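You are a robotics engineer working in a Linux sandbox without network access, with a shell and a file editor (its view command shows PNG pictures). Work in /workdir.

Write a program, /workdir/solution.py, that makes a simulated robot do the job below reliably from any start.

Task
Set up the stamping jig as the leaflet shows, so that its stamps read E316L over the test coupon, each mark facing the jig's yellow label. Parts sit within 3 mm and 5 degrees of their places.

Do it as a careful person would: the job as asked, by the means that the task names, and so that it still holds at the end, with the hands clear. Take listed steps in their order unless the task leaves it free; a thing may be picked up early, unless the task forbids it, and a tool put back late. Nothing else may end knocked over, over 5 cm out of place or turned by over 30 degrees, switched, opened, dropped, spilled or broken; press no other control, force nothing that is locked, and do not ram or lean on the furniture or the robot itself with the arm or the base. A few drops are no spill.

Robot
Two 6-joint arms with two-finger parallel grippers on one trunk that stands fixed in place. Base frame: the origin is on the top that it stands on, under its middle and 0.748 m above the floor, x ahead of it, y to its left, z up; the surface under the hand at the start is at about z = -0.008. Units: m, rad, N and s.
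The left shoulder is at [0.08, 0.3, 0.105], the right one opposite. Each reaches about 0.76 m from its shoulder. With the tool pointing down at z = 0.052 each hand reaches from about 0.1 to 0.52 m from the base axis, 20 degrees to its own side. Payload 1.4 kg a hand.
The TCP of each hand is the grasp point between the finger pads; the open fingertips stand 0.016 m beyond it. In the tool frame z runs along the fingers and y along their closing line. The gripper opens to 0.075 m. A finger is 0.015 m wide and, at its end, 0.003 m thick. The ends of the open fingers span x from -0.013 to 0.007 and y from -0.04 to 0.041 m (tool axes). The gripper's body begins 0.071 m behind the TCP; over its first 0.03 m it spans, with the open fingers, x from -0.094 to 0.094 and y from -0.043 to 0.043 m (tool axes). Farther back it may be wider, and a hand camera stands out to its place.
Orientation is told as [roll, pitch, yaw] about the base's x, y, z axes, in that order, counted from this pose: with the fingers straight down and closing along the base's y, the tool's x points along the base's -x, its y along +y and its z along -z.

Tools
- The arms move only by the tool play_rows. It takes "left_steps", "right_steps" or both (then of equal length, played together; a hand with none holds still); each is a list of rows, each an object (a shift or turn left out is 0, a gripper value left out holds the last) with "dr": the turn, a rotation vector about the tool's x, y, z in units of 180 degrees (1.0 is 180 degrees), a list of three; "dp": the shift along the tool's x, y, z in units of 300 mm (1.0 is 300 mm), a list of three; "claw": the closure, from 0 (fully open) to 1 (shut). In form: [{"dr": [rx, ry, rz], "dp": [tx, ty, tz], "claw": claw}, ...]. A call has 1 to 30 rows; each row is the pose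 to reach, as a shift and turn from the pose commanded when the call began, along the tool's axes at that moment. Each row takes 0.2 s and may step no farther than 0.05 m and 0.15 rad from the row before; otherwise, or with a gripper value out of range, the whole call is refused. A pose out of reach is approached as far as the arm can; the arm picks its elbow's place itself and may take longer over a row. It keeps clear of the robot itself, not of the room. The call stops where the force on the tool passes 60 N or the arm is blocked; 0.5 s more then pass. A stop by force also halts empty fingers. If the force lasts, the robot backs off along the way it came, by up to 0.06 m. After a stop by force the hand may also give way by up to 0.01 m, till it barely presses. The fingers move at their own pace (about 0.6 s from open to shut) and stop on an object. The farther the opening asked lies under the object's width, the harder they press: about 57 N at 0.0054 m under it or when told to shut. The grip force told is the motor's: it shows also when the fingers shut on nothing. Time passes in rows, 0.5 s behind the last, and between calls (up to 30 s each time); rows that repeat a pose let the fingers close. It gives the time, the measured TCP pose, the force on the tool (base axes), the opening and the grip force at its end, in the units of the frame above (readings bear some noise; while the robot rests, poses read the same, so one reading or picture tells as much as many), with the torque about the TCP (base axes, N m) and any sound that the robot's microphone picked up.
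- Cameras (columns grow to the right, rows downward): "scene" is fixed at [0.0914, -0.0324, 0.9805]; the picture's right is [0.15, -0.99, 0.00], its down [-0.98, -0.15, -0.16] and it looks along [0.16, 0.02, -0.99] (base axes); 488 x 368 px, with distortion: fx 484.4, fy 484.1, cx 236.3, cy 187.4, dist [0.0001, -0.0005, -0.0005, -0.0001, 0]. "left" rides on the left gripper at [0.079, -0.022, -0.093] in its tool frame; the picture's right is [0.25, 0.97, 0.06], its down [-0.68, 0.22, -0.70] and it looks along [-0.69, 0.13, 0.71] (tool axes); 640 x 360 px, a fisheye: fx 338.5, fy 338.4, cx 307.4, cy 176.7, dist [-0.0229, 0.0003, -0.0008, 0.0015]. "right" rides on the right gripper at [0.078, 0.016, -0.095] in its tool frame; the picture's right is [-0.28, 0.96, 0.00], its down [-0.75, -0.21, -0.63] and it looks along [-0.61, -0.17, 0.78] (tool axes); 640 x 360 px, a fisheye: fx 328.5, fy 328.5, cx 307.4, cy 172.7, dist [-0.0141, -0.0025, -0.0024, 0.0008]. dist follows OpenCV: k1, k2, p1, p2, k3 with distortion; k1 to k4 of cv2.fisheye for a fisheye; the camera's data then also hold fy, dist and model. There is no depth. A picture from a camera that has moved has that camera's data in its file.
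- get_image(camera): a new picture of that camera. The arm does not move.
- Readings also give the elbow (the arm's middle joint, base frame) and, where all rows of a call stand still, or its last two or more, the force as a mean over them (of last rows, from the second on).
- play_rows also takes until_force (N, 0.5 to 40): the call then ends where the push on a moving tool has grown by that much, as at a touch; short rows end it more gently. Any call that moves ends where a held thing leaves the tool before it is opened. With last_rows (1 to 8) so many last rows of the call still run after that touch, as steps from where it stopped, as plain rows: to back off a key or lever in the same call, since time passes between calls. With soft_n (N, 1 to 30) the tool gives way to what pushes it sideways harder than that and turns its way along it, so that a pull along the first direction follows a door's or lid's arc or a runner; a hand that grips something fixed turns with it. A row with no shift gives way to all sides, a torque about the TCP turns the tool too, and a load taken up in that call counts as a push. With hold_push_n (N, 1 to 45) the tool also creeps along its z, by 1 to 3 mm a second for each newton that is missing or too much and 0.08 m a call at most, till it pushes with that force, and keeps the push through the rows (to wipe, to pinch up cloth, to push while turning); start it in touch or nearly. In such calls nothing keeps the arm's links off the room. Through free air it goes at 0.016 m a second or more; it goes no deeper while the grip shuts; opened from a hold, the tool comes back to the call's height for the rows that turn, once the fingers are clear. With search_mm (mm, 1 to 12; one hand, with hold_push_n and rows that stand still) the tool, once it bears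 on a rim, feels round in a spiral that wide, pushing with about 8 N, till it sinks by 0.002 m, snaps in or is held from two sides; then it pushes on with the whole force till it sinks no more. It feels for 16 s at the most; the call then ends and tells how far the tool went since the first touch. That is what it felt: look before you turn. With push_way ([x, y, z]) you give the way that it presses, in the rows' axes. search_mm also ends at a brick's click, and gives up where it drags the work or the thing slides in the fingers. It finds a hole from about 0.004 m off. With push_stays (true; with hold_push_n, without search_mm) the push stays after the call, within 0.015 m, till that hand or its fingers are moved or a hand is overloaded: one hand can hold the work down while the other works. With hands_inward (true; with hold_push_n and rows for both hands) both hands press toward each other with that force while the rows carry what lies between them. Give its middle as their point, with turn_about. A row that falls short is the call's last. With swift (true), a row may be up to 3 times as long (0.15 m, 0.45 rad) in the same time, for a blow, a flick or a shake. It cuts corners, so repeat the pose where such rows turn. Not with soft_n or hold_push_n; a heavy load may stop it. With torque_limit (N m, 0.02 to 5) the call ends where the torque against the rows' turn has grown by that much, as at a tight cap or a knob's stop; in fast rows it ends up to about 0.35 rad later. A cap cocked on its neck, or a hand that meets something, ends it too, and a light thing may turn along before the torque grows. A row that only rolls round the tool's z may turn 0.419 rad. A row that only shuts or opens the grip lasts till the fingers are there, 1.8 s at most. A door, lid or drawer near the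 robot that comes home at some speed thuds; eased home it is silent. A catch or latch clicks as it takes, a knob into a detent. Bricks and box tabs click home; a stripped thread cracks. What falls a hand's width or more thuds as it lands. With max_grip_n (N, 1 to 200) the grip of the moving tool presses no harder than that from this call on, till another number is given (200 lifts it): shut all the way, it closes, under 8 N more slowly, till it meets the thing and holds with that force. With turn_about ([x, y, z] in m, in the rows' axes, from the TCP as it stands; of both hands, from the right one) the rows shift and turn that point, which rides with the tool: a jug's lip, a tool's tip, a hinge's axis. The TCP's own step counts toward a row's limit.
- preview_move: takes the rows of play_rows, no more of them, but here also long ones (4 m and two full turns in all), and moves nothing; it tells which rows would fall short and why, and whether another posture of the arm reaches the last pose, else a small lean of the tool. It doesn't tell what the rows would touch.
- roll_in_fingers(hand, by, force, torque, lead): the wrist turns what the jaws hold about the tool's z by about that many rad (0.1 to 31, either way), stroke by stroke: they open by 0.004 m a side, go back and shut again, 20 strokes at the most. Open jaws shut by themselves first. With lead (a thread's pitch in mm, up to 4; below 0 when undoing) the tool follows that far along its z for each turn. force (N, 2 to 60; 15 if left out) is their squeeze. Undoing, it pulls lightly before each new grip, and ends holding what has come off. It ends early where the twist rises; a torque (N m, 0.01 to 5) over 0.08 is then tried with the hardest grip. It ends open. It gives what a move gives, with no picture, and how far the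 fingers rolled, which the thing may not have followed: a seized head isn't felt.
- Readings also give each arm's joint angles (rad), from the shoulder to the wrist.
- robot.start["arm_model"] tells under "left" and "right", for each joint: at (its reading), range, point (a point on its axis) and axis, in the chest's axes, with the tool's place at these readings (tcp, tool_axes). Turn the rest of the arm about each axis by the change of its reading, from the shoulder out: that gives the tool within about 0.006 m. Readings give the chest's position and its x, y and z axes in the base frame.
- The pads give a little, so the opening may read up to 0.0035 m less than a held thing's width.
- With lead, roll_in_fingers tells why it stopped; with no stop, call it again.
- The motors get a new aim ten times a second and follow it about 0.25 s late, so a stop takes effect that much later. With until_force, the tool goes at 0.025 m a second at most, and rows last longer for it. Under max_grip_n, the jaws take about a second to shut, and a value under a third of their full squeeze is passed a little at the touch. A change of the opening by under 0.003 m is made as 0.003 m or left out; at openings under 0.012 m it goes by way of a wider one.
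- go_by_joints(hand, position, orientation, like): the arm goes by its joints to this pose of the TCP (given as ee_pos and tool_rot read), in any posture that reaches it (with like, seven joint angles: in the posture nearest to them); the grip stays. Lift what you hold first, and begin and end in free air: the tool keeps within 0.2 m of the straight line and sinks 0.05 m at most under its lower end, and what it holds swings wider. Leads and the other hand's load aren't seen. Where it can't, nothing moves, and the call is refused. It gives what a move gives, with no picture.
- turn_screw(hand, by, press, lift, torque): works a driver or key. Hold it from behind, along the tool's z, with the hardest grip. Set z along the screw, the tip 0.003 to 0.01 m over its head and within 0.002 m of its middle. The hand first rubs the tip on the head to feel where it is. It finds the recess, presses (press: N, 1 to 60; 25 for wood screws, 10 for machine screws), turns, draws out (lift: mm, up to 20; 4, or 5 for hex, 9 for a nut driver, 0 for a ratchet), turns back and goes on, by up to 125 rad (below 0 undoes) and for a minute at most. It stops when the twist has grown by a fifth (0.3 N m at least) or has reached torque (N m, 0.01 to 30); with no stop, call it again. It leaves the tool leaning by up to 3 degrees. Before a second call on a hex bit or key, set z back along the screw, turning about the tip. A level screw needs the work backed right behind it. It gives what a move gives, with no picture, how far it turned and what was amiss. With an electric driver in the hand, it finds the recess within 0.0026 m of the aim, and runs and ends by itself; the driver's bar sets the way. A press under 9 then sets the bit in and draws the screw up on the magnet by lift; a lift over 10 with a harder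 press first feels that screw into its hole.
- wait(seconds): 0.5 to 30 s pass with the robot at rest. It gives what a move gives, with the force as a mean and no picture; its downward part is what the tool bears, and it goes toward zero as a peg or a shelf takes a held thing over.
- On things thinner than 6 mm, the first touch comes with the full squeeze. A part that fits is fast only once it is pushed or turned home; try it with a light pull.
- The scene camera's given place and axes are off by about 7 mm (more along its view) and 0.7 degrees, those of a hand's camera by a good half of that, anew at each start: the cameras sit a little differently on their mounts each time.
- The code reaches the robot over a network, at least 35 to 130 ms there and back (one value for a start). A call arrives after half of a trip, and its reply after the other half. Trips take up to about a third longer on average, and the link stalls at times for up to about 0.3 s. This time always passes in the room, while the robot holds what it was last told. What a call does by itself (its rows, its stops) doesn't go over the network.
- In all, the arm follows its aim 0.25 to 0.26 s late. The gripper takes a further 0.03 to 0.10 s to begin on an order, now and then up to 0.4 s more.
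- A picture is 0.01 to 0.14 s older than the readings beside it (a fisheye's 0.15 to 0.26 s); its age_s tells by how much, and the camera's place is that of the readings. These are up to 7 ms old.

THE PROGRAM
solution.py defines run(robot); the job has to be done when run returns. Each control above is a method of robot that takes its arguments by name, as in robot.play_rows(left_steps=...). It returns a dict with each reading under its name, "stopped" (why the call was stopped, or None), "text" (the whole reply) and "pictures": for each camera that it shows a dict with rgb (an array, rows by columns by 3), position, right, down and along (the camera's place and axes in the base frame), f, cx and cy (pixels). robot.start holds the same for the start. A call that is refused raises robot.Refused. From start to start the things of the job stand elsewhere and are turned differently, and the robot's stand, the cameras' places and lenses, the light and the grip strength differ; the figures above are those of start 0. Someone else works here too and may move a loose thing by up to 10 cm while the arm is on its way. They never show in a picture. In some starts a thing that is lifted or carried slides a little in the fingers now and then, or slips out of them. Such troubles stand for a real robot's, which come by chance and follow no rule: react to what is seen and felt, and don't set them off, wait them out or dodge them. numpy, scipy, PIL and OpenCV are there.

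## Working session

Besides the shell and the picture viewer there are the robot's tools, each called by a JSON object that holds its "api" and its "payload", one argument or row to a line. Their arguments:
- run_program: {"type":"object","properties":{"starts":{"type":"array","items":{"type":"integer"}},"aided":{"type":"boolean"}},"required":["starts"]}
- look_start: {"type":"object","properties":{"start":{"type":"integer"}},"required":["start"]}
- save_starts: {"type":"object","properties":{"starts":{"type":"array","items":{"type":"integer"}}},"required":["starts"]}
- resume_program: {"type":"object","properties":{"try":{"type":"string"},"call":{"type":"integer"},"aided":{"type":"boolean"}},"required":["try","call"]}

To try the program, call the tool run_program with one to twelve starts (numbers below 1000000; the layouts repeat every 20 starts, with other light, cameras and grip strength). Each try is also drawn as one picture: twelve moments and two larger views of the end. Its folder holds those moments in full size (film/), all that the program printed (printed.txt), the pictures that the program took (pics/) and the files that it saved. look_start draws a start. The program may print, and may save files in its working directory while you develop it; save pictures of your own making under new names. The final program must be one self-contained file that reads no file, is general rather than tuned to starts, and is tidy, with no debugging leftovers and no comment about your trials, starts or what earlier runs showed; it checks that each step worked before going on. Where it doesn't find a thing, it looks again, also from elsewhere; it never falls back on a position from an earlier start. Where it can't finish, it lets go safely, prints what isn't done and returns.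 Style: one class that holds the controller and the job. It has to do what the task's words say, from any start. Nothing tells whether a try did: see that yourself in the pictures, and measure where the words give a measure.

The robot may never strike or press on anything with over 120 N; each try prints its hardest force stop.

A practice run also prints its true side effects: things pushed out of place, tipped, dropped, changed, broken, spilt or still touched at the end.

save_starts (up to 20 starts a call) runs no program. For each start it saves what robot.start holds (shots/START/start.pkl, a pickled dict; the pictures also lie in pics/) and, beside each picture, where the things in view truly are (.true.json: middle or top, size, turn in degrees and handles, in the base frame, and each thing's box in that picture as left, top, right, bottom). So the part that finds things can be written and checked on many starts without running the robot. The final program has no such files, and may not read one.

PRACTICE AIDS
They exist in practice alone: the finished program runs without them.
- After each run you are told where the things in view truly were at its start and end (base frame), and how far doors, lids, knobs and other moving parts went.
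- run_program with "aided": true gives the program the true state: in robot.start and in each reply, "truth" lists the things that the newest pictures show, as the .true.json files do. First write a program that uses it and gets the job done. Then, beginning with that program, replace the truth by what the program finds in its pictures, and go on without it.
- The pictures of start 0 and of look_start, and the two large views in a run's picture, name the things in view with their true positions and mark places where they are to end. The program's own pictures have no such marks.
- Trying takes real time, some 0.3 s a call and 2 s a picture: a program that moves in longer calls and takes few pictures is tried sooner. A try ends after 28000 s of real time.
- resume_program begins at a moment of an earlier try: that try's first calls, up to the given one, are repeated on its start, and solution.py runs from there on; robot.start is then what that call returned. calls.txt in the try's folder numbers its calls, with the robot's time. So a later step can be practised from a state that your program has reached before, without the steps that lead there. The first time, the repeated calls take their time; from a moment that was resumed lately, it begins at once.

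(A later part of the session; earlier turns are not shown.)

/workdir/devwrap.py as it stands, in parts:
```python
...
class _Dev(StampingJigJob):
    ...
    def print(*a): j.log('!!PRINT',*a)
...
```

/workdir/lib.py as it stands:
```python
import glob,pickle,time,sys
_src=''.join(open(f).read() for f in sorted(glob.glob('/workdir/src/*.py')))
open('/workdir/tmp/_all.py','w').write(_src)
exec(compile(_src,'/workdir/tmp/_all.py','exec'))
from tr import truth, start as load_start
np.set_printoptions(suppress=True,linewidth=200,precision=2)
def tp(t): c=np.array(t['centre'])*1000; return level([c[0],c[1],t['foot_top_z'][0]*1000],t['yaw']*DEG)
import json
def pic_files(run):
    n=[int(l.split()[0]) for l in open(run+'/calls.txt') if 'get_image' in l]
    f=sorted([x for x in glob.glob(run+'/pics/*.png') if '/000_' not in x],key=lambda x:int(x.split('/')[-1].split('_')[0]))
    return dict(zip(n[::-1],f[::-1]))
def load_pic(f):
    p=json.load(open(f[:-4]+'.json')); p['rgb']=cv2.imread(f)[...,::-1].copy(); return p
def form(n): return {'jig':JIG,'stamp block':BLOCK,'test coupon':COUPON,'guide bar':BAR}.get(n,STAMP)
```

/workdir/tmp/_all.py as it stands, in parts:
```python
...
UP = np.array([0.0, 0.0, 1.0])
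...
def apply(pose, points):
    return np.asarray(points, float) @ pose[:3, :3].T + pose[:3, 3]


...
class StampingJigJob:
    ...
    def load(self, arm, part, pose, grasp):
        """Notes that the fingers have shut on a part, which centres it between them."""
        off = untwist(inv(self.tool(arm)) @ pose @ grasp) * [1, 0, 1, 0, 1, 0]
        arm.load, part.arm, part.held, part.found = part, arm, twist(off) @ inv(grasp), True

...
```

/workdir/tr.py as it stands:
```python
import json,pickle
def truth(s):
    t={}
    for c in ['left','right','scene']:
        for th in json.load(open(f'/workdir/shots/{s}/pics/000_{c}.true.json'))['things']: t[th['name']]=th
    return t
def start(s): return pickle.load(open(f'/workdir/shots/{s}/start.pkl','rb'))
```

```bash
cd /workdir && cat > t19.py <<'E'
from lib import *
C=pickle.load(open('tmp/cands.pkl','rb'))
def feat(c):
    head=c['paint'][:,4:].mean(); shank=c['steel'][:,:4].mean()+.2*abs(c['pose'][2,2])
    ax=apply(c['pose'],np.outer(np.arange(4,80,6),UP)*c['scale'])
    def clr(p): return np.minimum((c['faces']@np.c_[p,np.ones(len(p))].T).max(1).min(0),p[:,2]-c['table']).min()
    c.update(head=head,shank=shank,clear=clr(ax),low=ax[:,2].min()-c['table'])
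    c['col']=head if c['sock'] else .7*min(head,shank)+.15*(head+shank)
    c['sc']=c['col']*c['merit']
def fmt(c): return '-' if not c else f"{'S' if c['sock'] else ' '}{c['sc']:.2f} h{c['head']:.2f} s{c['shank']:.2f} m{c['merit']:.2f} c{c['clear']:.0f} o{c['off']:.0f}"
for L in C:
    for c in L: feat(c)
    key=lambda c:(c['merit']-.12)*c['col']
    t=max([c for c in L if c['err']<14],key=key,default=None); f=max([c for c in L if c['err']>=25 and (c['sock'] or c['clear']>0)],key=key,default=None)
    if t or f and f['sc']>.065 or L[0]['d']<110: print(L[0]['run'][5:8]+L[0]['run'][14:],L[0]['n'],L[0]['k'],int(L[0]['d']),fmt(t),'|',fmt(f) if f and f['sc']>.05 else '')
E
python3 t19.py
```

```text
0120 82 3 60  0.27 h0.79 s0.70 m0.37 c4 o55 | 
0120 104 E 45  0.11 h0.43 s0.47 m0.25 c4 o42 | 
0120 126 L 94  0.21 h0.51 s0.53 m0.41 c4 o95 |  0.12 h0.52 s0.48 m0.24 c3 o60
0120 149 6 88  0.23 h0.66 s0.80 m0.33 c4 o87 | 
0120 172 1 39  0.19 h0.83 s0.64 m0.28 c5 o33 |  0.06 h0.37 s0.33 m0.17 c8 o40
01212 82 6 72  0.27 h0.81 s0.84 m0.33 c7 o69 |  0.06 h0.42 s0.30 m0.19 c11 o74
01212 105 1 42  0.18 h0.57 s0.67 m0.31 c8 o38 |  0.07 h0.25 s0.29 m0.27 c4 o72
01212 126 E 72  0.11 h0.59 s0.45 m0.24 c2 o66 | 
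01212 148 L 97  0.15 h0.49 s0.52 m0.29 c12 o89 |  0.09 h0.41 s0.47 m0.22 c50 o165
01212 171 3 102 - |  0.05 h0.27 s0.27 m0.20 c4 o112
0122 80 3 61  0.18 h0.84 s0.31 m0.47 c8 o59 | 
0122 103 6 48  0.17 h0.43 s0.53 m0.38 c5 o47 | 
0122 126 E 68  0.15 h0.38 s0.58 m0.37 c6 o68 |  0.08 h0.23 s0.65 m0.28 c15 o65
0122 171 L 95 - |  0.09 h0.42 s0.50 m0.20 c42 o137
0125 81 L 91  0.23 h0.64 s0.64 m0.35 c5 o89 |  0.08 h0.35 s0.61 m0.21 c5 o44
0125 104 3 140  0.19 h0.48 s0.53 m0.39 c5 o138 | 
0125 127 E 116  0.09 h0.22 s0.80 m0.30 c5 o110 | 
0125 149 1 109  0.10 h0.32 s0.55 m0.27 c6 o112 |  0.05 h0.23 s0.33 m0.22 c17 o119
0125 170 6 111  0.27 h0.67 s0.87 m0.38 c8 o107 |  0.11 h0.36 s0.53 m0.27 c2 o120
0152 108 1 9 S0.20 h0.50 s0.25 m0.41 c-4 o8 | 
0152 115 1 63 S0.16 h0.41 s0.25 m0.41 c-5 o63 | 
0152 122 1 82  0.10 h0.26 s0.25 m0.38 c-3 o85 | 
0152 136 1 182 - |  0.08 h0.27 s0.26 m0.29 c2 o78
0152 195 1 9 S0.21 h0.48 s0.25 m0.43 c-3 o9 | 
0152 202 1 63 S0.16 h0.40 s0.26 m0.41 c-4 o63 | 
0152 216 1 82  0.07 h0.31 s0.30 m0.22 c-11 o86 | 
0152 223 1 60 S0.15 h0.33 s0.26 m0.46 c-4 o55 |  0.07 h0.22 s0.32 m0.31 c34 o163
0152 230 1 141  0.02 h0.20 s0.39 m0.10 c-0 o136 | 
0152 237 1 182 - |  0.07 h0.31 s0.38 m0.21 c13 o154
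0152 259 1 269 - |  0.07 h0.34 s0.25 m0.26 c1 o164
0152 295 1 9 S0.20 h0.47 s0.24 m0.43 c-3 o9 | 
0152 302 1 63 S0.17 h0.41 s0.26 m0.43 c-4 o63 | 
0152 309 1 82  0.06 h0.26 s0.31 m0.23 c-11 o89 | 
0152 316 1 141  0.02 h0.20 s0.40 m0.10 c-8 o132 | 
0152 323 1 182 - |  0.07 h0.31 s0.38 m0.22 c13 o154
0152 360 1 159 - |  0.08 h0.31 s0.38 m0.24 c17 o134
0152 374 1 63 S0.18 h0.42 s0.26 m0.43 c-4 o63 | 
0152 397 1 467 - | S0.07 h0.22 s0.25 m0.29 c-4 o70
0152 406 1 82  0.07 h0.29 s0.29 m0.23 c-9 o89 | 
0152 424 1 141  0.02 h0.20 s0.40 m0.10 c4 o131 | 
0155 73 L 51  0.18 h0.60 s0.55 m0.33 c7 o39 |  0.10 h0.51 s0.58 m0.19 c38 o150
01618 256 L 8 S0.26 h0.70 s0.40 m0.36 c-12 o7 |  0.12 h0.49 s0.61 m0.23 c14 o137
01618 393 E 85  0.13 h0.41 s0.73 m0.29 c8 o95 | 
01618 509 E 74  0.23 h0.53 s0.80 m0.40 c8 o84 | 
0191 324 1 96 - |  0.07 h0.25 s0.52 m0.23 c9 o107
0191 344 1 215 - |  0.07 h0.40 s0.41 m0.18 c3 o68
0191 438 1 241 - |  0.08 h0.38 s0.29 m0.27 c1 o50
0191 540 1 96 - |  0.07 h0.31 s0.37 m0.22 c31 o115
0191 550 1 170 - |  0.10 h0.29 s0.37 m0.32 c11 o163
0191 562 1 13  0.20 h0.59 s0.73 m0.33 c8 o18 |  0.06 h0.33 s0.39 m0.18 c0 o166
0191 772 3 74  0.26 h0.62 s0.56 m0.45 c7 o78 |  0.07 h0.31 s0.48 m0.22 c23 o84
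0191 781 3 5  0.26 h0.68 s0.50 m0.50 c8 o2 |  0.07 h0.26 s0.40 m0.25 c20 o13
0191 846 6 4 S0.24 h0.49 s0.35 m0.50 c-12 o4 | 
0191 905 3 33  0.20 h0.65 s0.46 m0.41 c5 o40 |  0.08 h0.25 s0.45 m0.30 c24 o36
0191 917 3 32  0.20 h0.65 s0.44 m0.42 c4 o38 |  0.09 h0.29 s0.45 m0.30 c27 o38
0197 230 L 4 S0.25 h0.73 s0.44 m0.35 c-13 o0 |  0.13 h0.51 s0.51 m0.26 c30 o65
0197 402 E 3 S0.13 h0.32 s0.35 m0.41 c-13 o2 | 
0197 411 E 111  0.09 h0.24 s0.36 m0.34 c-12 o114 | 
```

```bash
cd /workdir && ls && cat build.sh && wc -l src/* && cat src/a_geom.py
```

```text
build.sh
bundle.py
devwrap.py
ed.py
errfit.py
ev.sh
explib.py
feas.py
fing.py
fing2.py
fitall.py
kin.py
kinpart.py
lg.sh
lib.py
models0.py
mon.py
mont.py
ov.py
pics
pv.py
runs
shots
showfit.py
solution.py
src
start0
t1.py
t10.py
t11.py
t12.py
t13.py
t14.py
t15.py
t16.py
t17.py
t18.py
t19.py
t2.py
t3.py
t4.py
t5.py
t6.py
t7.py
t8.py
t9.py
tab.py
tfind.py
tmount.py
tmp
tplan.py
tr.py
vis.py
x_drop.py
x_piv.py
x_slip.py
#!/bin/sh
# build.sh [final | extra.py]
cd /workdir; cat src/*.py > solution.py; [ "$1" = final ] || cat devwrap.py $1 >> solution.py; python3 -c "import solution"
  115 src/a_geom.py
  174 src/b_shapes.py
  168 src/c_fit.py
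  129 src/d_find.py
  112 src/e_marks.py
  126 src/f_arm.py
 1092 src/g_job.py
 1916 total
"""Sets up the stamping jig: coupon into the pocket, guide bar onto the pins, stamps E316L.

The parts are found by colour, then measured by fitting their edges in the hand cameras'
pictures. The same fits calibrate the arms, whose readings are off by some degrees.
Lengths are in millimetres, angles in radians, poses are 4 x 4 matrices.
"""
import contextlib
import functools
import itertools
import math
from types import SimpleNamespace as Record

import cv2
import numpy as np
from scipy import ndimage
from scipy.optimize import least_squares, linear_sum_assignment
from scipy.spatial import ConvexHull
from scipy.spatial.transform import Rotation

DEG = math.pi / 180
QUARTER = math.pi / 2
HANDS = ("left", "right")
UP = np.array([0.0, 0.0, 1.0])


# ---------------------------------------------------------------- geometry

def frame(place=(0, 0, 0), axes=None):
    pose = np.eye(4)
    pose[:3, 3] = place
    if axes is not None:
        pose[:3, :3] = axes
    return pose


def turn(vector):
    return cv2.Rodrigues(np.asarray(vector, float))[0]


def level(place, yaw=0.0):
    return frame(place, turn([0, 0, yaw]))


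def yaw_of(pose):
    return math.atan2(pose[1, 0], pose[0, 0])


def twist(step):
    """The pose for a shift and a rotation vector, given as six numbers."""
    return frame(step[:3], turn(step[3:]))


def untwist(pose):
    vector = Rotation.from_matrix(pose[..., :3, :3]).as_rotvec()
    return np.concatenate([pose[..., :3, 3], vector], -1)


def inv(pose):
    return np.linalg.inv(pose)


def apply(pose, points):
    return np.asarray(points, float) @ pose[:3, :3].T + pose[:3, 3]


def about(point, vector):
    """A turn about an axis through the point."""
    return frame(point, turn(vector)) @ frame(-np.asarray(point, float))


def lifted(pose, height):
    return frame(UP * height) @ pose


def sized(pose, scale):
    """The pose with its shift scaled."""
    return pose * frame([scale] * 3, np.ones((3, 3)))


def norm(vectors):
    return np.linalg.norm(vectors, axis=-1)


def is_near(pose, other, distance, degrees):
    step = untwist(inv(pose) @ other)
    return norm(step[:3]) < distance and norm(step[3:]) < degrees * DEG


def project(picture, points):
    """Pixels of points that are given in the camera's frame."""
    x, y, z = points[..., 0], points[..., 1], points[..., 2]
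    k = picture.get("dist", np.zeros(5))
    if picture.get("model") == "fisheye":
        radius = np.hypot(x, y) + 1e-9
        angle = np.arctan2(radius, z)
        gain = angle * np.polyval([k[3], k[2], k[1], k[0], 1], angle ** 2) / radius
        u, v = x * gain, y * gain
    else:
        x, y = x / np.maximum(z, 1), y / np.maximum(z, 1)
        square = x * x + y * y
        gain = np.polyval([k[4], k[1], k[0], 1], square)
        u = x * gain + 2 * k[2] * x * y + k[3] * (square + 2 * x * x)
        v = y * gain + 2 * k[3] * x * y + k[2] * (square + 2 * y * y)
    return np.stack([picture["f"] * u + picture["cx"],
                     picture.get("fy", picture["f"]) * v + picture["cy"]], -1)


def told_pose(metres, axes):
    return frame(np.array(metres) * 1000, Rotation.from_matrix(np.array(axes).T).as_matrix())


def told_camera(picture):
    return told_pose(picture["position"], [picture[key] for key in ("right", "down", "along")])
```

```bash
cd /workdir && cat src/b_shapes.py src/c_fit.py
```

```text
# ---------------------------------------------------------------- shapes
# A shape has edges, upright round pins and rims (the outline of a plain face), all cut into short
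# pieces, and convex solids that hide what is behind them. Its twins are poses that look alike.
# Its greys are points of bare steel, its warms are points on the label or the wood around.
# The parts are given at nominal size; their common scale is measured.

JIG_TOP, PAD_TOP, PIN_TOP, PIN_X = 28.0, 38.0, 65.0, 67.0
COUPON_SIZE = (110.0, 30.0, 10.0)
BAR_SIZE = (158.0, 30.0, 20.0)
STAMP_SIZE = (12.0, 12.0, 80.0)
SHANK = 36.2
BLOCK_TOP, SLOT_FLOOR = 30.0, 4.0
SLOTS = [(45.0 * (i - 1.5), y) for y in (-35.0, 35.0) for i in range(4)]
HOLES = [(20.0 * (i - 2), 0.0) for i in range(5)]
HALF_TURN = level((0, 0, 0), math.pi)
END_OVER_END = about(UP * STAMP_SIZE / 2, (math.pi, 0, 0))


def loop(points):
    return [(points[i - 1], points[i]) for i in range(len(points))]


def rectangle(x0, x1, y0, y1, z):
    return loop([(x0, y0, z), (x1, y0, z), (x1, y1, z), (x0, y1, z)])


def square(x, y, z, half):
    return rectangle(x - half, x + half, y - half, y + half, z)


def circle(x, y, z, radius, sides=8):
    radius /= math.cos(math.pi / sides)
    angles = (np.arange(sides) + 0.5) * 2 * math.pi / sides
    return loop([(x + radius * math.cos(a), y + radius * math.sin(a), z) for a in angles])


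def box_edges(low, high):
    (x0, y0, z0), (x1, y1, z1) = low, high
    posts = [((x, y, z0), (x, y, z1)) for x in (x0, x1) for y in (y0, y1)]
    return rectangle(x0, x1, y0, y1, z0) + rectangle(x0, x1, y0, y1, z1) + posts


def corners(low, high):
    return np.array(list(itertools.product(*zip(low, high))), float)


def solid(points):
    """The six faces of a convex solid, each as outward normal and offset."""
    faces = ConvexHull(points).equations
    return faces[np.unique(faces.round(4), axis=0, return_index=True)[1]]


def pieces(edges, length=7.0):
    cut = [np.zeros((0, 2, 3))]
    for a, b in np.array(edges, float).reshape(-1, 2, 3):
        points = np.linspace(a, b, max(1, round(norm(b - a) / length)) + 1)
        cut.append(np.stack([points[:-1], points[1:]], 1))
    return np.concatenate(cut)


def shape(edges, boxes, pins=(), rims=(), twins=(), greys=(), warms=(), length=7.0):
    return Record(edges=pieces(edges, length), pins=pieces(pins), rims=pieces(rims, length),
                  solids=np.array([solid(corners(*box)) for box in boxes]).reshape(-1, 6, 4),
                  twins=twins, greys=np.reshape(greys, (-1, 3)), warms=np.reshape(warms, (-1, 3)))


def outline(form):
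    return np.concatenate([form.edges, form.pins, form.rims])[:, 0]


def placed(form, pose=np.eye(4), scale=1.0):
    return Record(edges=apply(pose, form.edges * scale), pins=apply(pose, form.pins * scale),
                  rims=apply(pose, form.rims * scale),
                  solids=form.solids * [1, 1, 1, scale] @ inv(pose))


def joined(forms):
    return Record(**{key: np.concatenate([getattr(form, key) for form in forms])
                     for key in ("edges", "pins", "rims", "solids")})


def jig_shape():
    """Origin under the middle, x along the pins, the yellow label toward -y."""
    boxes = [((-79.0, -39.7, 4.0), (79.0, 39.7, JIG_TOP))]
    for end in (-1, 1):
        boxes.append(((end * 56.0, -23.7, JIG_TOP), (end * 80.1, 23.7, 37.8)))
        boxes += [((end * 43.9, side * 16.1, JIG_TOP), (end * 56.0, side * 23.7, 37.6))
                  for side in (-1, 1)]
    edges = [edge for box in boxes for edge in box_edges(*box)]
    edges += rectangle(-35.3, 35.3, -37.8, -24.2, JIG_TOP)
    edges += loop([(x, -39.7, z) for x, z in ((-60.5, 4.4), (60.5, 4.4), (60.5, 23), (-60.5, 23))])
    for x in (-PIN_X, PIN_X):
        edges += circle(x, 0, 64.8, 2.6, 6)
        boxes.append(((x - 2.6, -2.6, PAD_TOP), (x + 2.6, 2.6, 64.0)))
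    return shape(edges, boxes, [((x, 0, 39), (x, 0, 62)) for x in (-PIN_X, PIN_X)],
                 twins=[HALF_TURN], greys=[(x, 31, JIG_TOP) for x in range(-32, 33, 4)],
                 warms=[(x, -31, JIG_TOP) for x in range(-32, 33, 4)])


def bar_shape():
    low, high = (-78.7, -14.85, 0.3), (78.7, 14.85, 20.0)
    edges = box_edges(low, high) + circle(-PIN_X, 0, 19.4, 3.7) + circle(PIN_X, 0, 19.4, 3.7)
    edges += [edge for x, y in HOLES for edge in square(x, y, 19.45, 6.2)]
    return shape(edges, [(low, (*high[:2], 19.3))], twins=[frame((x, 0, 0)) for x in (-20, 20)])


def block_shape():
    box = (-95.0, -65.0, 1.3), (95.0, 65.0, BLOCK_TOP)
    slots = [edge for x, y in SLOTS for edge in square(x, y, BLOCK_TOP, 7.5)]
    return shape(box_edges(*box) + slots, [box],
                 twins=[frame((x, y, 0)) for x, y in ((-45, 0), (45, 0), (0, -70), (0, 70))])


def coupon_shape():
    box = (-54.9, -14.9, 0.2), (54.9, 14.9, 9.9)
    return shape([], [box], rims=rectangle(-54.9, 54.9, -14.9, 14.9, 9.9), length=4.0,
                 greys=[(x, 0, 10) for x in range(-48, 49, 8)],
                 warms=[(x, y, -3) for x in range(-48, 49, 8) for y in (-25, 25)])


def stamp_shape():
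    """Origin under the foot; the side with the mark faces -y."""
    box = (-5.87, -5.87, 0.0), (5.87, 5.87, 79.7)
    return shape(box_edges(*box) + square(0, 0, SHANK, 5.87), [box], length=4.0)


JIG, BAR, BLOCK = jig_shape(), bar_shape(), block_shape()
COUPON, STAMP = coupon_shape(), stamp_shape()


def finger_outline(opening, eye):
    """The fingers' edges that stand out against the background, in the tool's frame."""
    points = np.array([(6.53, -0.06, 13.78), (6.53, 2.7, 13.78), (6.62, 7.45, -13.15),
                       (6.61, 19.52, -42), (7.21, 2.56, -42), (-6.89, -0.06, 12.53),
                       (-53.04, 2.56, -40)]) + [0, opening / 2, 0]
    edges = []
    for side in (-1, 1):
        tip, outer, knee, shoulder, root, back, heel = points * [1, side, 1]
        edges += [(tip, outer), (outer, knee), (knee, shoulder)]
        sees_pad = side * eye[1] < opening / 2 + 3.5
        edges += [(tip, back), (back, heel)] if sees_pad else [(tip, root)]
    return shape(edges, [], length=2.5)


def hand_corners(opening):
    """The corners of the wrist with its camera, the gripper's body and the fingers."""
    def section(z, outer, side):
        inner = 0.047 * (13.8 - z)
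        return [(x, side * (opening / 2 + y), z)
                for x in (6.6, -6.0 - 0.875 * (13.8 - z)) for y in (inner, outer)]

    parts = [corners((-94, -45, -130), (105, 45, -68)), corners((-94, -66, -80), (9, 66, -58))]
    for side in (-1, 1):
        parts.append(section(13.8, 2.7, side) + section(-13.2, 7.5, side))
        parts.append(section(-13.2, 7.5, side) + section(-62.0, 28.0, side))
    return np.array(parts)


@functools.lru_cache
def hand_solids(opening, margin):
    """The same as solids in the tool's frame, grown by the margin."""
    return np.array([solid(part) for part in hand_corners(opening)]) - [0, 0, 0, margin]


def hidden(points, eye, solids):
    """For each point, whether a solid lies between it and the eye."""
    outside = np.einsum("pk,sfk->psf", points, solids[..., :3]) + solids[..., 3] + 0.15
    rate = solids[..., :3] @ eye + solids[..., 3] + 0.15 - outside
    crossing = -outside / np.where(abs(rate) < 1e-9, 1e-9, rate)
    enter = np.where(rate < 0, crossing, 0).max(2, initial=0)
    leave = np.where(rate >= 0, crossing, 1).min(2, initial=1)
    return (enter < leave).any(1)


# ---------------------------------------------------------------- fitting shapes to pictures

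CHANCE = 0.22       # the score that a shape gets from clutter alone
WIDEST_REACH = 36   # pixels


def make_view(picture, camera):
    """A picture with its camera's pose, its brightness and two colour differences."""
    rgb = cv2.GaussianBlur(picture["rgb"].astype(np.float32), (0, 0), 0.7)
    mix = np.array([[1 / 3, 1 / 3, 1 / 3], [1, -1, 0], [0.5, 0.5, -1]], np.float32)
    return Record(picture=picture, camera=camera, rgb=rgb, tones=rgb @ mix.T, slopes=None,
                  hand=None, screens=np.zeros((0, 6, 4)))


def sample(image, pixels, how=cv2.INTER_LINEAR):
    rows = pixels.reshape(-1, pixels.shape[-2], 2).astype(np.float32)
    values = cv2.remap(image, rows, None, how, borderMode=cv2.BORDER_REPLICATE)
    return values.reshape(pixels.shape[:-1] + image.shape[2:])


def in_picture(picture, pixels, margin=3):
    height, width = picture["rgb"].shape[:2]
    return ((pixels > margin) & (pixels < [width - 1 - margin, height - 1 - margin])).all(-1)


def colours_at(view, points, screens):
    """The colours at those of the points, given in the camera's frame, that can be seen."""
    pixels = project(view.picture, points)
    keep = in_picture(view.picture, pixels) & ~hidden(points, np.zeros(3), screens)
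    columns, rows = pixels[keep].round().astype(int).T
    return view.rgb[rows, columns]


def visible_edges(view, form, seen, screens):
    """The pieces that the camera can see: middles, pixels, pixel spans and which are rims.

    seen is the shape's pose in the camera's frame, screens are other solids in that frame.
    """
    eye = inv(seen)[:3, 3]
    across = np.cross(UP, eye - form.pins)
    across *= 3.75 / norm(across)[..., None]
    edges = np.concatenate([form.rims, form.edges, form.pins + across, form.pins - across])
    middles = edges.mean(1)
    ends = project(view.picture, apply(seen, edges))
    pixels, spans = project(view.picture, apply(seen, middles)), ends[:, 1] - ends[:, 0]
    keep = in_picture(view.picture, pixels) & (norm(spans) > 1.5)
    keep[keep] = ~hidden(middles[keep], eye, np.concatenate([form.solids, screens @ seen]))
    return middles[keep], pixels[keep], spans[keep], np.flatnonzero(keep) < len(form.rims)


def edges_nearby(view, pixels, spans, rims, reach):
    """Across each piece: the normal, and offsets and strengths of the four clearest edges."""
    normals = spans[:, ::-1] * [-1, 1] / norm(spans)[:, None]
    steps = np.arange(-reach - 1 - 24 * rims.any(), reach + 1.01, 0.5)
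    grid = (pixels[:, None, None] + normals[:, None, None] * steps[:, None]
            + spans[:, None, None] * np.linspace(-0.3, 0.3, 5)[:, None, None])
    tones = sample(view.tones, grid, cv2.INTER_CUBIC).mean(1)
    slope = norm(tones[:, 2:] - tones[:, :-2]) * 140 / (tones[:, 1:-1, 0] + 40)
    before, here, after, steps = slope[:, :-2], slope[:, 1:-1], slope[:, 2:], steps[2:-2]
    peaks = np.where((here > before) & (here >= after) & (here > 2), here, 0)
    on_face = rims[:, None] & (steps > -reach - 2 * norm(spans)[:, None])
    farther_in = np.pad(np.maximum.accumulate(peaks * on_face, 1), ((0, 0), (5, 0)))[:, :-5]
    strengths = (steps > -reach - 0.1) * peaks / (peaks + 6) / (1 + (farther_in / 10) ** 4)
    offsets = steps + 0.25 * (before - after) / np.minimum(before - 2 * here + after, -1e-6)
    best = np.argsort(-strengths, 1)[:, :4]
    return normals, np.take_along_axis(offsets, best, 1), np.take_along_axis(strengths, best, 1)


def spread(place, angle, pivot=(0, 0, 0), axes=None):
    """How firmly a pose is known: the information matrix for these deviations (mm, degrees)."""
    axes = np.eye(3) if axes is None else axes
    change = np.zeros((6, 6))
    change[:3, :3] = change[3:, 3:] = axes.T
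    change[:3, 3:] = axes.T @ np.cross(np.eye(3), np.asarray(pivot, float)).T
    change /= np.r_[np.ones(3) * place, np.ones(3) * angle * DEG][:, None]
    return change.T @ change


def fit_edges(view, form, seen, expected, prior, screens, reaches=(10, 6, 4, 3)):
    """Refines a pose in the camera's frame so that the shape's edges lie on the picture's."""
    nudges = np.array([0.01] * 3 + [1e-4] * 3)
    for reach in reaches:
        middles, start, spans, rims = visible_edges(view, form, seen, screens)
        if len(middles) < 10:
            return None
        normals, offsets, strengths = edges_nearby(view, start, spans, rims, reach)
        moved = np.stack([middles] + [apply(twist(step), middles) for step in np.diag(nudges)])
        for width in np.geomspace(0.6 * reach, max(0.7, reach / 6), 4):
            across = ((project(view.picture, apply(seen, moved)) - start) * normals).sum(-1)
            slopes = (across[1:] - across[0]).T / nudges
            misses = offsets - across[0][:, None]
            weights = strengths / (1 + (misses / width) ** 2) ** 2
            chosen = np.arange(len(middles)), weights.argmax(1)
            weights, misses = weights[chosen], misses[chosen]
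            firmness = slopes.T @ (slopes * weights[:, None]) / width ** 2
            pull = slopes.T @ (weights * misses) / width ** 2
            pull -= prior @ untwist(inv(expected) @ seen)
            seen = seen @ twist(np.linalg.solve(firmness + prior, pull))
    away = untwist(inv(expected) @ seen)
    support = weights.sum() - 0.25 * away @ prior @ away
    return Record(seen=seen, pose=view.camera @ seen, firmness=firmness,
                  score=support / (len(weights) + 8), merit=support - CHANCE * len(weights))


def best_of(fits):
    return max(filter(None, fits), key=lambda fit: fit.merit, default=None)


def slope_maps(view):
    """For eight directions, how clearly an edge of that direction passes near each pixel."""
    if view.slopes is None:
        right, down = cv2.Sobel(view.tones, -1, 1, 0) / 8, cv2.Sobel(view.tones, -1, 0, 1) / 8
        gain = 140 / (view.tones[..., 0] + 40)
        sizes = [norm(down * math.cos(a) - right * math.sin(a)) * gain
                 for a in np.arange(8) * math.pi / 8]
        view.slopes = []
        for i in range(8):
            power = np.maximum(0, sizes[i] - 1.5 * sizes[i - 4]) ** 2
            clear = cv2.dilate(power / (power + 36), np.ones((3, 3)))
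            clear = cv2.GaussianBlur(clear, (0, 0), 1.5)
            view.slopes.append(np.pad(clear, WIDEST_REACH, constant_values=0.2))
    return view.slopes


def likely_shifts(view, form, seen, screens, reach):
    """Scored poses that shift the shape's picture, by up to reach pixels, onto edges."""
    middles, pixels, spans, _ = visible_edges(view, form, seen, screens)
    if len(middles) == 0:
        return []
    ways = np.round(np.arctan2(spans[:, 1], spans[:, 0]) / math.pi * 8).astype(int) % 8
    votes = np.zeros((2 * reach + 1, 2 * reach + 1), np.float32)
    for way, clear in enumerate(slope_maps(view)):
        for x, y in pixels[ways == way].round().astype(int) + WIDEST_REACH - reach:
            votes += clear[y:y + 2 * reach + 1, x:x + 2 * reach + 1]
    rows, columns = np.nonzero(votes == cv2.dilate(votes, np.ones((7, 7))))
    middle = apply(seen, middles.mean(0))
    turned = project(view.picture, middle + 1e-4 * np.cross(np.eye(3), middle))
    to_turn = np.linalg.pinv((turned - project(view.picture, middle)).T / 1e-4)
    return [(votes[rows[i], columns[i]] / (len(pixels) + 8),
             frame(axes=turn(to_turn @ [columns[i] - reach, rows[i] - reach])) @ seen)
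            for i in np.argsort(-votes[rows, columns])[:3]]


def match(view, form, pose, prior, screens, reach=12, variants=(np.zeros(6),), tries=3):
    """The best fit of a shape near a pose in the room, or None if too little is in view."""
    expected = inv(view.camera) @ pose
    starts = [start for step in variants
              for start in likely_shifts(view, form, expected @ twist(step), screens, reach)]
    starts = [expected] + [seen for _, seen in sorted(starts, key=lambda s: -s[0])[:tries]]
    return best_of(fit_edges(view, form, seen, expected, prior, screens) for seen in starts)


def fit_mount(picture, opening, mount):
    """Fits the fingers' outline to find the camera's pose in the tool's frame."""
    dark = np.minimum(picture["rgb"].max(2), 130)
    view = make_view({**picture, "rgb": np.dstack([dark] * 3)}, mount)
    fingers = finger_outline(opening, mount[:3, 3])
    variants = [np.r_[mount[:3, :3] @ step, 0, 0, 0]
                for step in itertools.product((-5, 0, 5), (-5, 0, 5), (-10, -5, 0, 5, 10))]
    prior = spread((3.5, 3.5, 6), 0.3, mount[:3, 3], mount[:3, :3])
    rough = match(view, fingers, np.eye(4), prior, view.screens, 10, variants, tries=8)
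    if rough is None:
        return None
    fingers = finger_outline(opening, inv(rough.seen)[:3, 3])
    return fit_edges(make_view(picture, mount), fingers, rough.seen, inv(mount), prior,
                     view.screens, reaches=(4, 3, 2))
```

```bash
cd /workdir && cat src/d_find.py src/e_marks.py
```

```text
# ---------------------------------------------------------------- finding things by colour

CELL = 2.5
BENCH = np.stack(np.meshgrid(np.arange(20, 620, CELL), np.arange(-540, 560, CELL),
                             indexing="ij"), -1)


def from_above(view, height):
    """The picture laid on a level plane: logarithms of its colours, and where it is known."""
    points = apply(inv(view.camera), np.dstack([BENCH, np.full(BENCH.shape[:2], height)]))
    pixels = project(view.picture, points)
    known = in_picture(view.picture, pixels)
    if view.hand:
        known &= norm(points) < 3.3 * (view.camera[2, 3] - height)
        known[known] = ~hidden(points[known], np.zeros(3), view.screens)
    rgb = cv2.GaussianBlur(view.rgb, (0, 0), 1.0) if view.hand else view.rgb
    return np.log(sample(rgb, pixels) + 10), known.astype(np.float32)


def best_places(known, score, symmetry, height, count=4):
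    """The level poses at which score(probe) peaks, best first.

    probe(map, points) gives the map's mean and deviation at these points of the thing,
    for every place of the thing at once, and NaN where too few of them are in view.
    """
    rows, columns = np.nonzero(known)
    if len(rows) == 0:
        return []
    window = np.s_[rows.min():rows.max() + 1, columns.min():columns.max() + 1]
    (height_n, width_n), rim = known[window].shape, 48
    best, yaws = np.zeros((2, height_n, width_n), np.float32)
    padded = {}

    def probe(values, points):
        if id(values) not in padded:
            powers = np.stack([known[window] * values[window] ** n for n in range(3)])
            padded[id(values)] = np.pad(powers, ((0, 0), (rim, rim), (rim, rim)))
        cells = (np.array(points) @ turn([0, 0, yaw])[:2, :2].T / CELL).round().astype(int) + rim
        n, total, squares = sum(padded[id(values)][:, i:i + height_n, j:j + width_n]
                                for i, j in cells)
        n = np.where(n >= 0.5 * len(points), n, np.nan)
        return total / n, np.sqrt(np.maximum(squares / n - (total / n) ** 2, 0))

    for yaw in np.arange(0, 360 / symmetry, 6) * DEG:
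        scores = np.nan_to_num(score(probe))
        yaws[scores > best] = yaw
        best = np.maximum(best, scores)
    rows, columns = np.nonzero((best == cv2.dilate(best, np.ones((15, 15)))) & (best > 0))
    order = np.argsort(-best[rows, columns])[:count]
    return [level([*BENCH[window][i, j], height], yaws[i, j])
            for i, j in zip(rows[order], columns[order])]


def grid(xs, ys):
    return list(itertools.product(xs, ys))


def spot_jig(view, foot, scale):
    """A grey slab on the wooden top, with a yellow label along one side."""
    logs, known = from_above(view, foot + JIG_TOP * scale)
    warm = np.clip(logs[..., 0] - logs[..., 2], -0.3, 0.7)
    yellow = np.clip(logs[..., :2].min(-1) - logs[..., 2], -0.3, 0.6)
    label = np.array(grid((-26, -13, 0, 13, 26), (-31,))) * scale
    slab = np.array(grid((-64, -48, 48, 64), (-29,)) + grid((-30, -10, 10, 30), (-18,))
                    + grid((-64, -32, 0, 32, 64), (29,))) * scale
    around = np.array(grid((-60, -20, 20, 60), (-62, 62)) + grid((-102, 102), (-20, 20))) * scale

    def score(probe):
        on_label, on_slab = probe(yellow, label), probe(yellow, slab)
        inside, outside = probe(warm, slab), probe(warm, around)
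        marked = on_label[0] - on_slab[0] - on_label[1] - 2 * on_slab[1]
        apart = outside[0] - inside[0] - 2 * inside[1]
        return np.maximum(marked, 0) * np.sqrt(np.maximum(apart, 0))

    return best_places(known, score, 1, foot)


def spot_coupon(view, foot, scale):
    """A plain grey strip with warmer colours all round."""
    logs, known = from_above(view, foot + COUPON_SIZE[2] * scale)
    warm = np.clip(logs[..., 0] - logs[..., 2], -0.2, 0.7)
    strip = np.array(grid((-40, -20, 0, 20, 40), (-6, 6))) * scale
    sides = [np.array(grid((-44, -22, 0, 22, 44), (y,))) * scale for y in (-27, 27)]
    ends = np.array(grid((-70, 70), (-8, 0, 8))) * scale

    def score(probe):
        inside = probe(warm, strip)
        around = [probe(warm, points) for points in sides + [ends]]
        lowest = np.min([mean - 0.5 * deviation for mean, deviation in around], 0)
        return lowest - inside[0] - 2 * inside[1]

    return best_places(known, score, 2, foot)


def spot_bar(view, foot, scale):
    """A row of five dark holes in an orange strip."""
    logs, known = from_above(view, foot + BAR_SIZE[2] * scale)
    bright, warm = logs[..., 0], np.clip(logs[..., 0] - logs[..., 2], 0, 0.8)
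    holes = np.array(HOLES) * scale
    webs = np.array(grid((-53, -30, -10, 10, 30, 53), (0,))) * scale
    rims = np.array(grid((-40, -20, 0, 20, 40), (-10.5, 10.5))) * scale

    def score(probe):
        dark, web, rim = (probe(bright, points) for points in (holes, webs, rims))
        deep = np.minimum(web[0] - 0.4 * web[1], rim[0] - 0.4 * rim[1]) - dark[0] - 0.6 * dark[1]
        return np.maximum(deep, 0) * probe(warm, rims)[0] ** 2

    return best_places(known, score, 2, foot)


def spot_block(view, foot, scale):
    """Two rows of four posts whose colours differ from the wood around them."""
    logs, known = from_above(view, foot + 66 * scale)
    hues = logs[..., :2] - logs[..., 1:]
    hues[known == 0] = np.median(hues[known > 0], 0) if known.any() else 0
    coded = np.clip(hues * 80 + 128, 0, 255).astype(np.uint8)
    wood = (np.dstack([cv2.medianBlur(coded[..., i].copy(), 25) for i in range(2)]) - 128.0) / 80
    odd = (np.tanh(norm(hues - wood) / 0.4) ** 2).astype(np.float32)
    posts = cv2.blur(cv2.dilate(odd * (wood.sum(-1) > 0.12), np.ones((4, 4))), (4, 4), anchor=(1, 1))
    slots = np.array(SLOTS) * scale
    between = np.array(grid((-45, 0, 45), (-35, 0, 35)) + grid((-67, -22, 22, 67), (0,))) * scale

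    def score(probe):
        on_posts = probe(posts, slots)
        return on_posts[0] - 0.5 * on_posts[1] - 0.8 * probe(odd, between)[0]

    return best_places(known, score, 2, foot)


# ---------------------------------------------------------------- reading the stamps

TEXT = "E316L"
STEEL = (205, 208, 215)
# For each mark: the stamp's paint, light (1) or dark (-1) ink, and the pen's way on the top face.
MARKS = {
    "E": ((175, 70, 65), 1, [(3, 4), (-2.7, 4), (-2.7, 0), (2.5, 0), (-2.7, 0), (-2.7, -4),
                             (3.2, -4)]),
    "3": ((70, 110, 175), 1, [(-2.4, 2.7), (-1.2, 4), (1.2, 4), (2.3, 2.3), (1.5, 0.7), (-0.3, 0.1),
                              (1.7, -0.5), (2.5, -2.2), (1.4, -4), (-1.3, -4), (-2.5, -2.6)]),
    "1": ((185, 165, 50), -1, [(-2.3, 2.5), (0.4, 4.1), (0.4, -4.1), (-2.4, -4.1), (2.7, -4.1)]),
    "6": ((75, 135, 80), 1, [(2.2, 3), (1.1, 4.1), (-1.1, 3.8), (-2.4, 1.3), (-2.4, -2), (-1.1, -4),
                             (1.3, -4), (2.5, -1.8), (1.6, 0.4), (-0.4, 0.6), (-2.3, -0.8)]),
    "L": ((215, 215, 210), -1, [(-2.4, 4), (-2.4, -4), (2.9, -4)]),
    "7": ((220, 130, 65), -1, [(-2.6, 4.1), (2.6, 4.1), (0.4, 0.4), (-0.5, -2), (-0.7, -4)]),
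    "8": ((190, 125, 145), -1, [(0, 0.1), (-2.2, 1.5), (-1.8, 3.6), (0, 4.2), (1.8, 3.6), (2.2, 1.5),
                                (0, 0.1), (-2.4, -1.2), (-2, -3.5), (0, -4.2), (2, -3.5),
                                (2.4, -1.2), (0, 0.1)]),
    "0": ((105, 70, 135), 1, [(0, 4.2), (1.7, 3.3), (2.4, 0), (1.7, -3.3), (0, -4.2), (-1.7, -3.3),
                              (-2.4, 0), (-1.7, 3.3), (0, 4.2)]),
}


def draw_mark(ink, stroke):
    """A mark as seen from above, three pixels to the millimetre."""
    canvas = np.zeros((124, 124), np.float32)
    cv2.polylines(canvas, [np.int32(np.array(stroke) * [12, -12] + 62)], False, ink, 19)
    return cv2.resize(cv2.GaussianBlur(canvas, (0, 0), 5), (31, 31), interpolation=cv2.INTER_AREA)


def tint(rgb):
    logs = np.log(np.asarray(rgb, float) + 10)
    return logs - logs.mean(-1, keepdims=True)


def top_face(view, seen, scale):
    """A stamp's top as seen from above, three pixels to the millimetre."""
    x, y = np.meshgrid(np.arange(-19, 20) / 3, np.arange(19, -20, -1) / 3)
    top = np.dstack([x, y, np.full(x.shape, STAMP_SIZE[2] - 0.3)]) * scale
    return sample(view.picture["rgb"], project(view.picture, apply(seen, top)), cv2.INTER_CUBIC)


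def is_blank(view, seen, scale):
    """True if what was taken for a stamp's top bears no ink, so that it is its foot."""
    dark, light = np.percentile(top_face(view, seen, scale)[7:-7, 7:-7].mean(2), (5, 90))
    return dark > 0.75 * light


def read_mark(view, seen, scale):
    """How well a stamp's top matches each mark (rows) in each quarter turn (columns)."""
    face = top_face(view, seen, scale)
    grey, inner = face.mean(2, dtype=np.float32), face[5:-5, 5:-5].reshape(-1, 3)
    scores = []
    for paint, ink, stroke in MARKS.values():
        painted = inner[np.argsort(ink * inner.mean(1))[:len(inner) // 3]]
        off_colour = norm(tint(np.median(painted, 0)) - tint(paint))
        mark = draw_mark(ink, stroke)
        scores.append([cv2.matchTemplate(grey, np.rot90(mark, quarter).copy(),
                                         cv2.TM_CCOEFF_NORMED).max() - 0.3 * off_colour
                       for quarter in range(4)])
    return np.array(scores)


def likeness(view, paint):
    """How clearly each pixel belongs to a narrow streak of this paint, which shade deepens."""
    bright = view.rgb.max(2) / np.median(view.rgb.max(2)) * 200 / max(paint)
    tints, hue = tint(view.rgb), tint(paint)
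    off = norm(tints - np.clip(tints @ hue / (hue @ hue), 1, 2.2)[..., None] * hue)
    alike = np.minimum(bright / 0.9, 1) / (1 + (off / 0.3) ** 3)
    around = cv2.medianBlur((alike * 255).astype(np.uint8), 71) / 255
    return np.clip((alike - around) / (1.1 - around), 0.01, 1).astype(np.float32)


def colour_votes(views, screens, paint, points):
    """For rows of points in the room, how clearly all views show steel there, and this paint."""
    votes = np.ones(points.shape[:-1] + (2,))
    for view, solids in zip(views, screens):
        alike = np.dstack([likeness(view, STEEL), likeness(view, paint)])
        for layer, seen in zip(votes, apply(inv(view.camera), points)):
            pixels = project(view.picture, seen)
            known = in_picture(view.picture, pixels)
            known[known] = ~hidden(seen[known], np.zeros(3), solids)
            layer *= np.where(known[..., None], sample(alike, pixels), 0.2) ** (1 / len(views))
    return votes[..., 0], votes[..., 1]


def spot_stamp(views, screens, paint, place, scale):
    """Poses of a fallen stamp near a place on the table: a painted head on a steel shank."""
    points = np.moveaxis(np.mgrid[-140:141:4, -140:141:4, 2:130:4], 0, -1) + place
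    steel, painted = colour_votes(views, screens, paint, points)
    thick = ndimage.gaussian_filter(painted, 1)
    cells = np.argwhere(thick >= np.quantile(thick, 0.995))[:2000]
    poses = np.array([level((0, 0, 0), yaw) @ frame(axes=turn([0, lean, 0]))
                      for lean in np.arange(0, 181, 10) * DEG
                      for yaw in np.linspace(0, 2 * math.pi, 2 + int(48 * math.sin(lean)))[1:]])

    def along(values, heights):
        offsets = poses[:, :3, 2] * np.reshape(heights, (-1, 1, 1, 1)) * scale / 4
        return ndimage.map_coordinates(values, (cells[:, None] + offsets).T, order=1).T.mean(0)

    head = along(painted, (-18, -9, 0, 9, 18))
    shank = along(steel, (-54, -45, -35, -26)) + 0.2 * abs(poses[:, 2, 2])   # upright, it mirrors
    scores = 0.7 * np.minimum(head, shank) + 0.15 * (head + shank)
    found = []
    for _ in range(6):
        i, j = np.unravel_index(scores.argmax(), scores.shape)
        pose = frame(points[tuple(cells[i])]) @ poses[j] @ frame(UP * -58 * scale)
        found.append(Record(score=scores[i, j], pose=pose))
        scores[norm(cells - cells[i]) < 6] = 0
    return found
```

```bash
cd /workdir && cat src/f_arm.py
```

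```text
# ---------------------------------------------------------------- the arms
# Six joints move: base, shoulder, elbow, wrist pitch, wrist yaw and roll.

JOINTS = [0, 1, 3, 4, 5, 6]
WIDE_OPEN = 75.0
SQUARE_POSTURE = np.array([0, 0, QUARTER, QUARTER, QUARTER, 0])
FRICTION = np.array([4.5, 8.0, 7.0, 5.0, 7.0, 6.0]) / 1000   # how far a joint trails its aim
SCATTER = np.array([2.0, 2.5, 2.0, 1.5, 1.5, 2.0]) / 1000    # by how much it misses a small step
BACKLASH = np.array([0.2, 0.05, 0.03, 0.02, 0.04, 0.1]) * DEG
LINK_LOADS = np.array([30.6, 18.5, 13.7]) / 1000             # N m for each mm that a link leans
GIVE = np.array([0.07, 0.22, 0.4]) * DEG                     # unmeasured bend for each N m


def link_moves(screws, turns):
    """How each link moves when the joints turn by so much; the turns may be stacked."""
    moves = [np.eye(4)]
    for screw, angle in zip(screws, np.moveaxis(turns, -1, 0)[..., None, None]):
        moves.append(moves[-1] @ (np.eye(4) + np.sin(angle) * screw
                                  + (1 - np.cos(angle)) * screw @ screw))
    return np.array(moves[1:])


def make_arm(start, hand):
    """An arm's model, restated for the posture in which its links are square to each other."""
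    model = start["arm_model"][hand]
    at, limits, points, axes = (np.array(model[key])[JOINTS]
                                for key in ("at", "range", "point", "axis"))
    points, axes = points * 1000, axes / norm(axes)[:, None]
    screws = np.zeros((6, 4, 4))
    screws[:, :3, :3] = np.cross(np.eye(3), axes[:, None])
    screws[:, :3, 3] = np.cross(points, axes)
    moves = told_pose(start["chest position"], start["chest axes"]) @ link_moves(
        screws, SQUARE_POSTURE - at)
    limits[2, 0] = max(limits[2, 0], 0.6)   # never stretch the elbow right out
    return Record(hand=hand, limits=limits, screws=moves @ screws @ inv(moves),
                  points=np.array([apply(*pair) for pair in zip(moves, points)]),
                  signs=np.sign(np.einsum("jab,jb->j", moves[:, :3, :3], axes)),
                  home=moves[-1] @ told_pose(model["tcp"], model["tool_axes"]),
                  angles=at, aim=at, aim_known=False, offsets=np.zeros(6), slack=np.zeros(6),
                  friction=FRICTION, lead=np.zeros(6), droop=np.zeros(6), parked=False,
                  lens=start["pictures"][hand], mount=None, opening=WIDE_OPEN, load=None,
                  mishaps=[], barred=[])   # tool poses where a step failed, or the robot is in the way


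def read_tool(arm, angles):
    """The tool's pose as the robot reckons it from these angles."""
    return link_moves(arm.screws, np.asarray(angles) - SQUARE_POSTURE)[-1] @ arm.home


def rows_to(arm, aims, claw=None):
    """The rows that take the arm from its last command through these joint aims."""
    steps = untwist(inv(read_tool(arm, arm.aim)) @ read_tool(arm, aims))
    return [{"dp": (step[:3] / 300).tolist(), "dr": (step[3:] / math.pi).tolist(),
             **({} if claw is None else {"claw": claw})} for step in steps]


def sag(arm, angles):
    pitches = np.cumsum((angles - SQUARE_POSTURE)[..., 1:4], -1)
    spans = np.diff(arm.points[[1, 2, 3, 5]], axis=0)
    leans = spans[:, 0] * np.cos(pitches) + spans[:, 2] * np.sin(pitches)
    return (leans * LINK_LOADS) @ np.tril(np.ones((3, 3))) * GIVE @ np.eye(6)[1:4]


def true_tool(arm, angles):
    return read_tool(arm, angles + arm.offsets + sag(arm, angles))


def angles_for(arm, tool):
    """The readings at which the tool truly has this pose; past the limits if out of reach."""
    base, shoulder, elbow, wrist, yaw_point, roll_point = arm.points
    crossing = np.r_[roll_point[:2], yaw_point[2]]
    move = tool @ inv(arm.home)
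    target = apply(move, crossing) - base
    bearing = math.atan2(target[1], target[0])
    rest = turn([0, 0, -bearing]) @ move[:3, :3]
    pitch, yaw = math.atan2(rest[0, 2], rest[2, 2]), -math.asin(np.clip(rest[1, 2], -1, 1))
    reach = (turn([0, 0, -bearing]) @ target + base - shoulder
             + turn([0, pitch, 0]) @ (wrist - crossing))[::2]
    upper, fore = norm((elbow - shoulder)[::2]), norm((wrist - elbow)[::2])
    bend = math.acos(np.clip((reach @ reach - upper ** 2 - fore ** 2) / (2 * upper * fore), -1, 1))
    lift = math.atan2(*reach) - math.atan2(fore * math.sin(bend), upper + fore * math.cos(bend))
    bend -= math.atan2(*(wrist - elbow)[::2])
    turns = [bearing, lift, bend, pitch - lift - bend, yaw, math.atan2(rest[1, 0], rest[1, 1])]
    angles = SQUARE_POSTURE + arm.signs * turns - arm.offsets
    return angles - sag(arm, angles - sag(arm, angles))


def leeway(arm, angles):
    """How far the nearest joint is from its limit."""
    return np.minimum(angles - arm.limits[:, 0], arm.limits[:, 1] - angles).min()


def calibrate(arms, sightings, table, scale):
    """Sets the arms' joint offsets from sightings of level things; gives table height and scale.

    Sightings with the same key show one thing at one place.
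    """
    keys = list(dict.fromkeys(s.key for s in sightings))
    latest = {s.key: [*s.pose[:2, 3], yaw_of(s.pose)] for s in sightings}
    arm_noise = inv(spread(0.6, 0.2))
    groups = []
    for number, arm in enumerate(arms):
        rows = [(s.angles + sag(arm, s.angles), keys.index(s.key), s.seen,
                 np.linalg.cholesky(inv(inv(s.firmness) + arm_noise)))
                for s in sightings if s.arm is arm]
        if rows:
            groups.append((number, arm, *map(np.array, zip(*rows))))

    def misfits(values):
        offsets, (height, size), places = values[:12].reshape(2, 6), values[12:14], values[14:]
        poses = np.array([level((x, y, height), yaw) for x, y, yaw in places.reshape(-1, 3)])
        parts = [offsets / (np.array([1.5, 1.5, 2, 2, 2, 4.5]) * DEG), height / 8, (size - 1) / 0.05]
        for number, arm, angles, which, seen, weights in groups:
            cameras = read_tool(arm, angles + offsets[number]) @ arm.mount
            errors = untwist(inv(cameras @ sized(seen, size)) @ poses[which])
            errors = np.einsum("na,nab->nb", errors, weights)
            parts.append(errors / (1 + norm(errors)[:, None] ** 2 / 16) ** 0.25)
        return np.concatenate([np.ravel(part) for part in parts])

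    start = np.concatenate([arm.offsets for arm in arms] + [[table, scale]] + list(latest.values()))
    values = least_squares(misfits, start, x_scale="jac", ftol=1e-4, max_nfev=25).x
    for arm, offsets in zip(arms, values[:12].reshape(2, 6)):
        arm.offsets = offsets
    return values[12], values[13]
```

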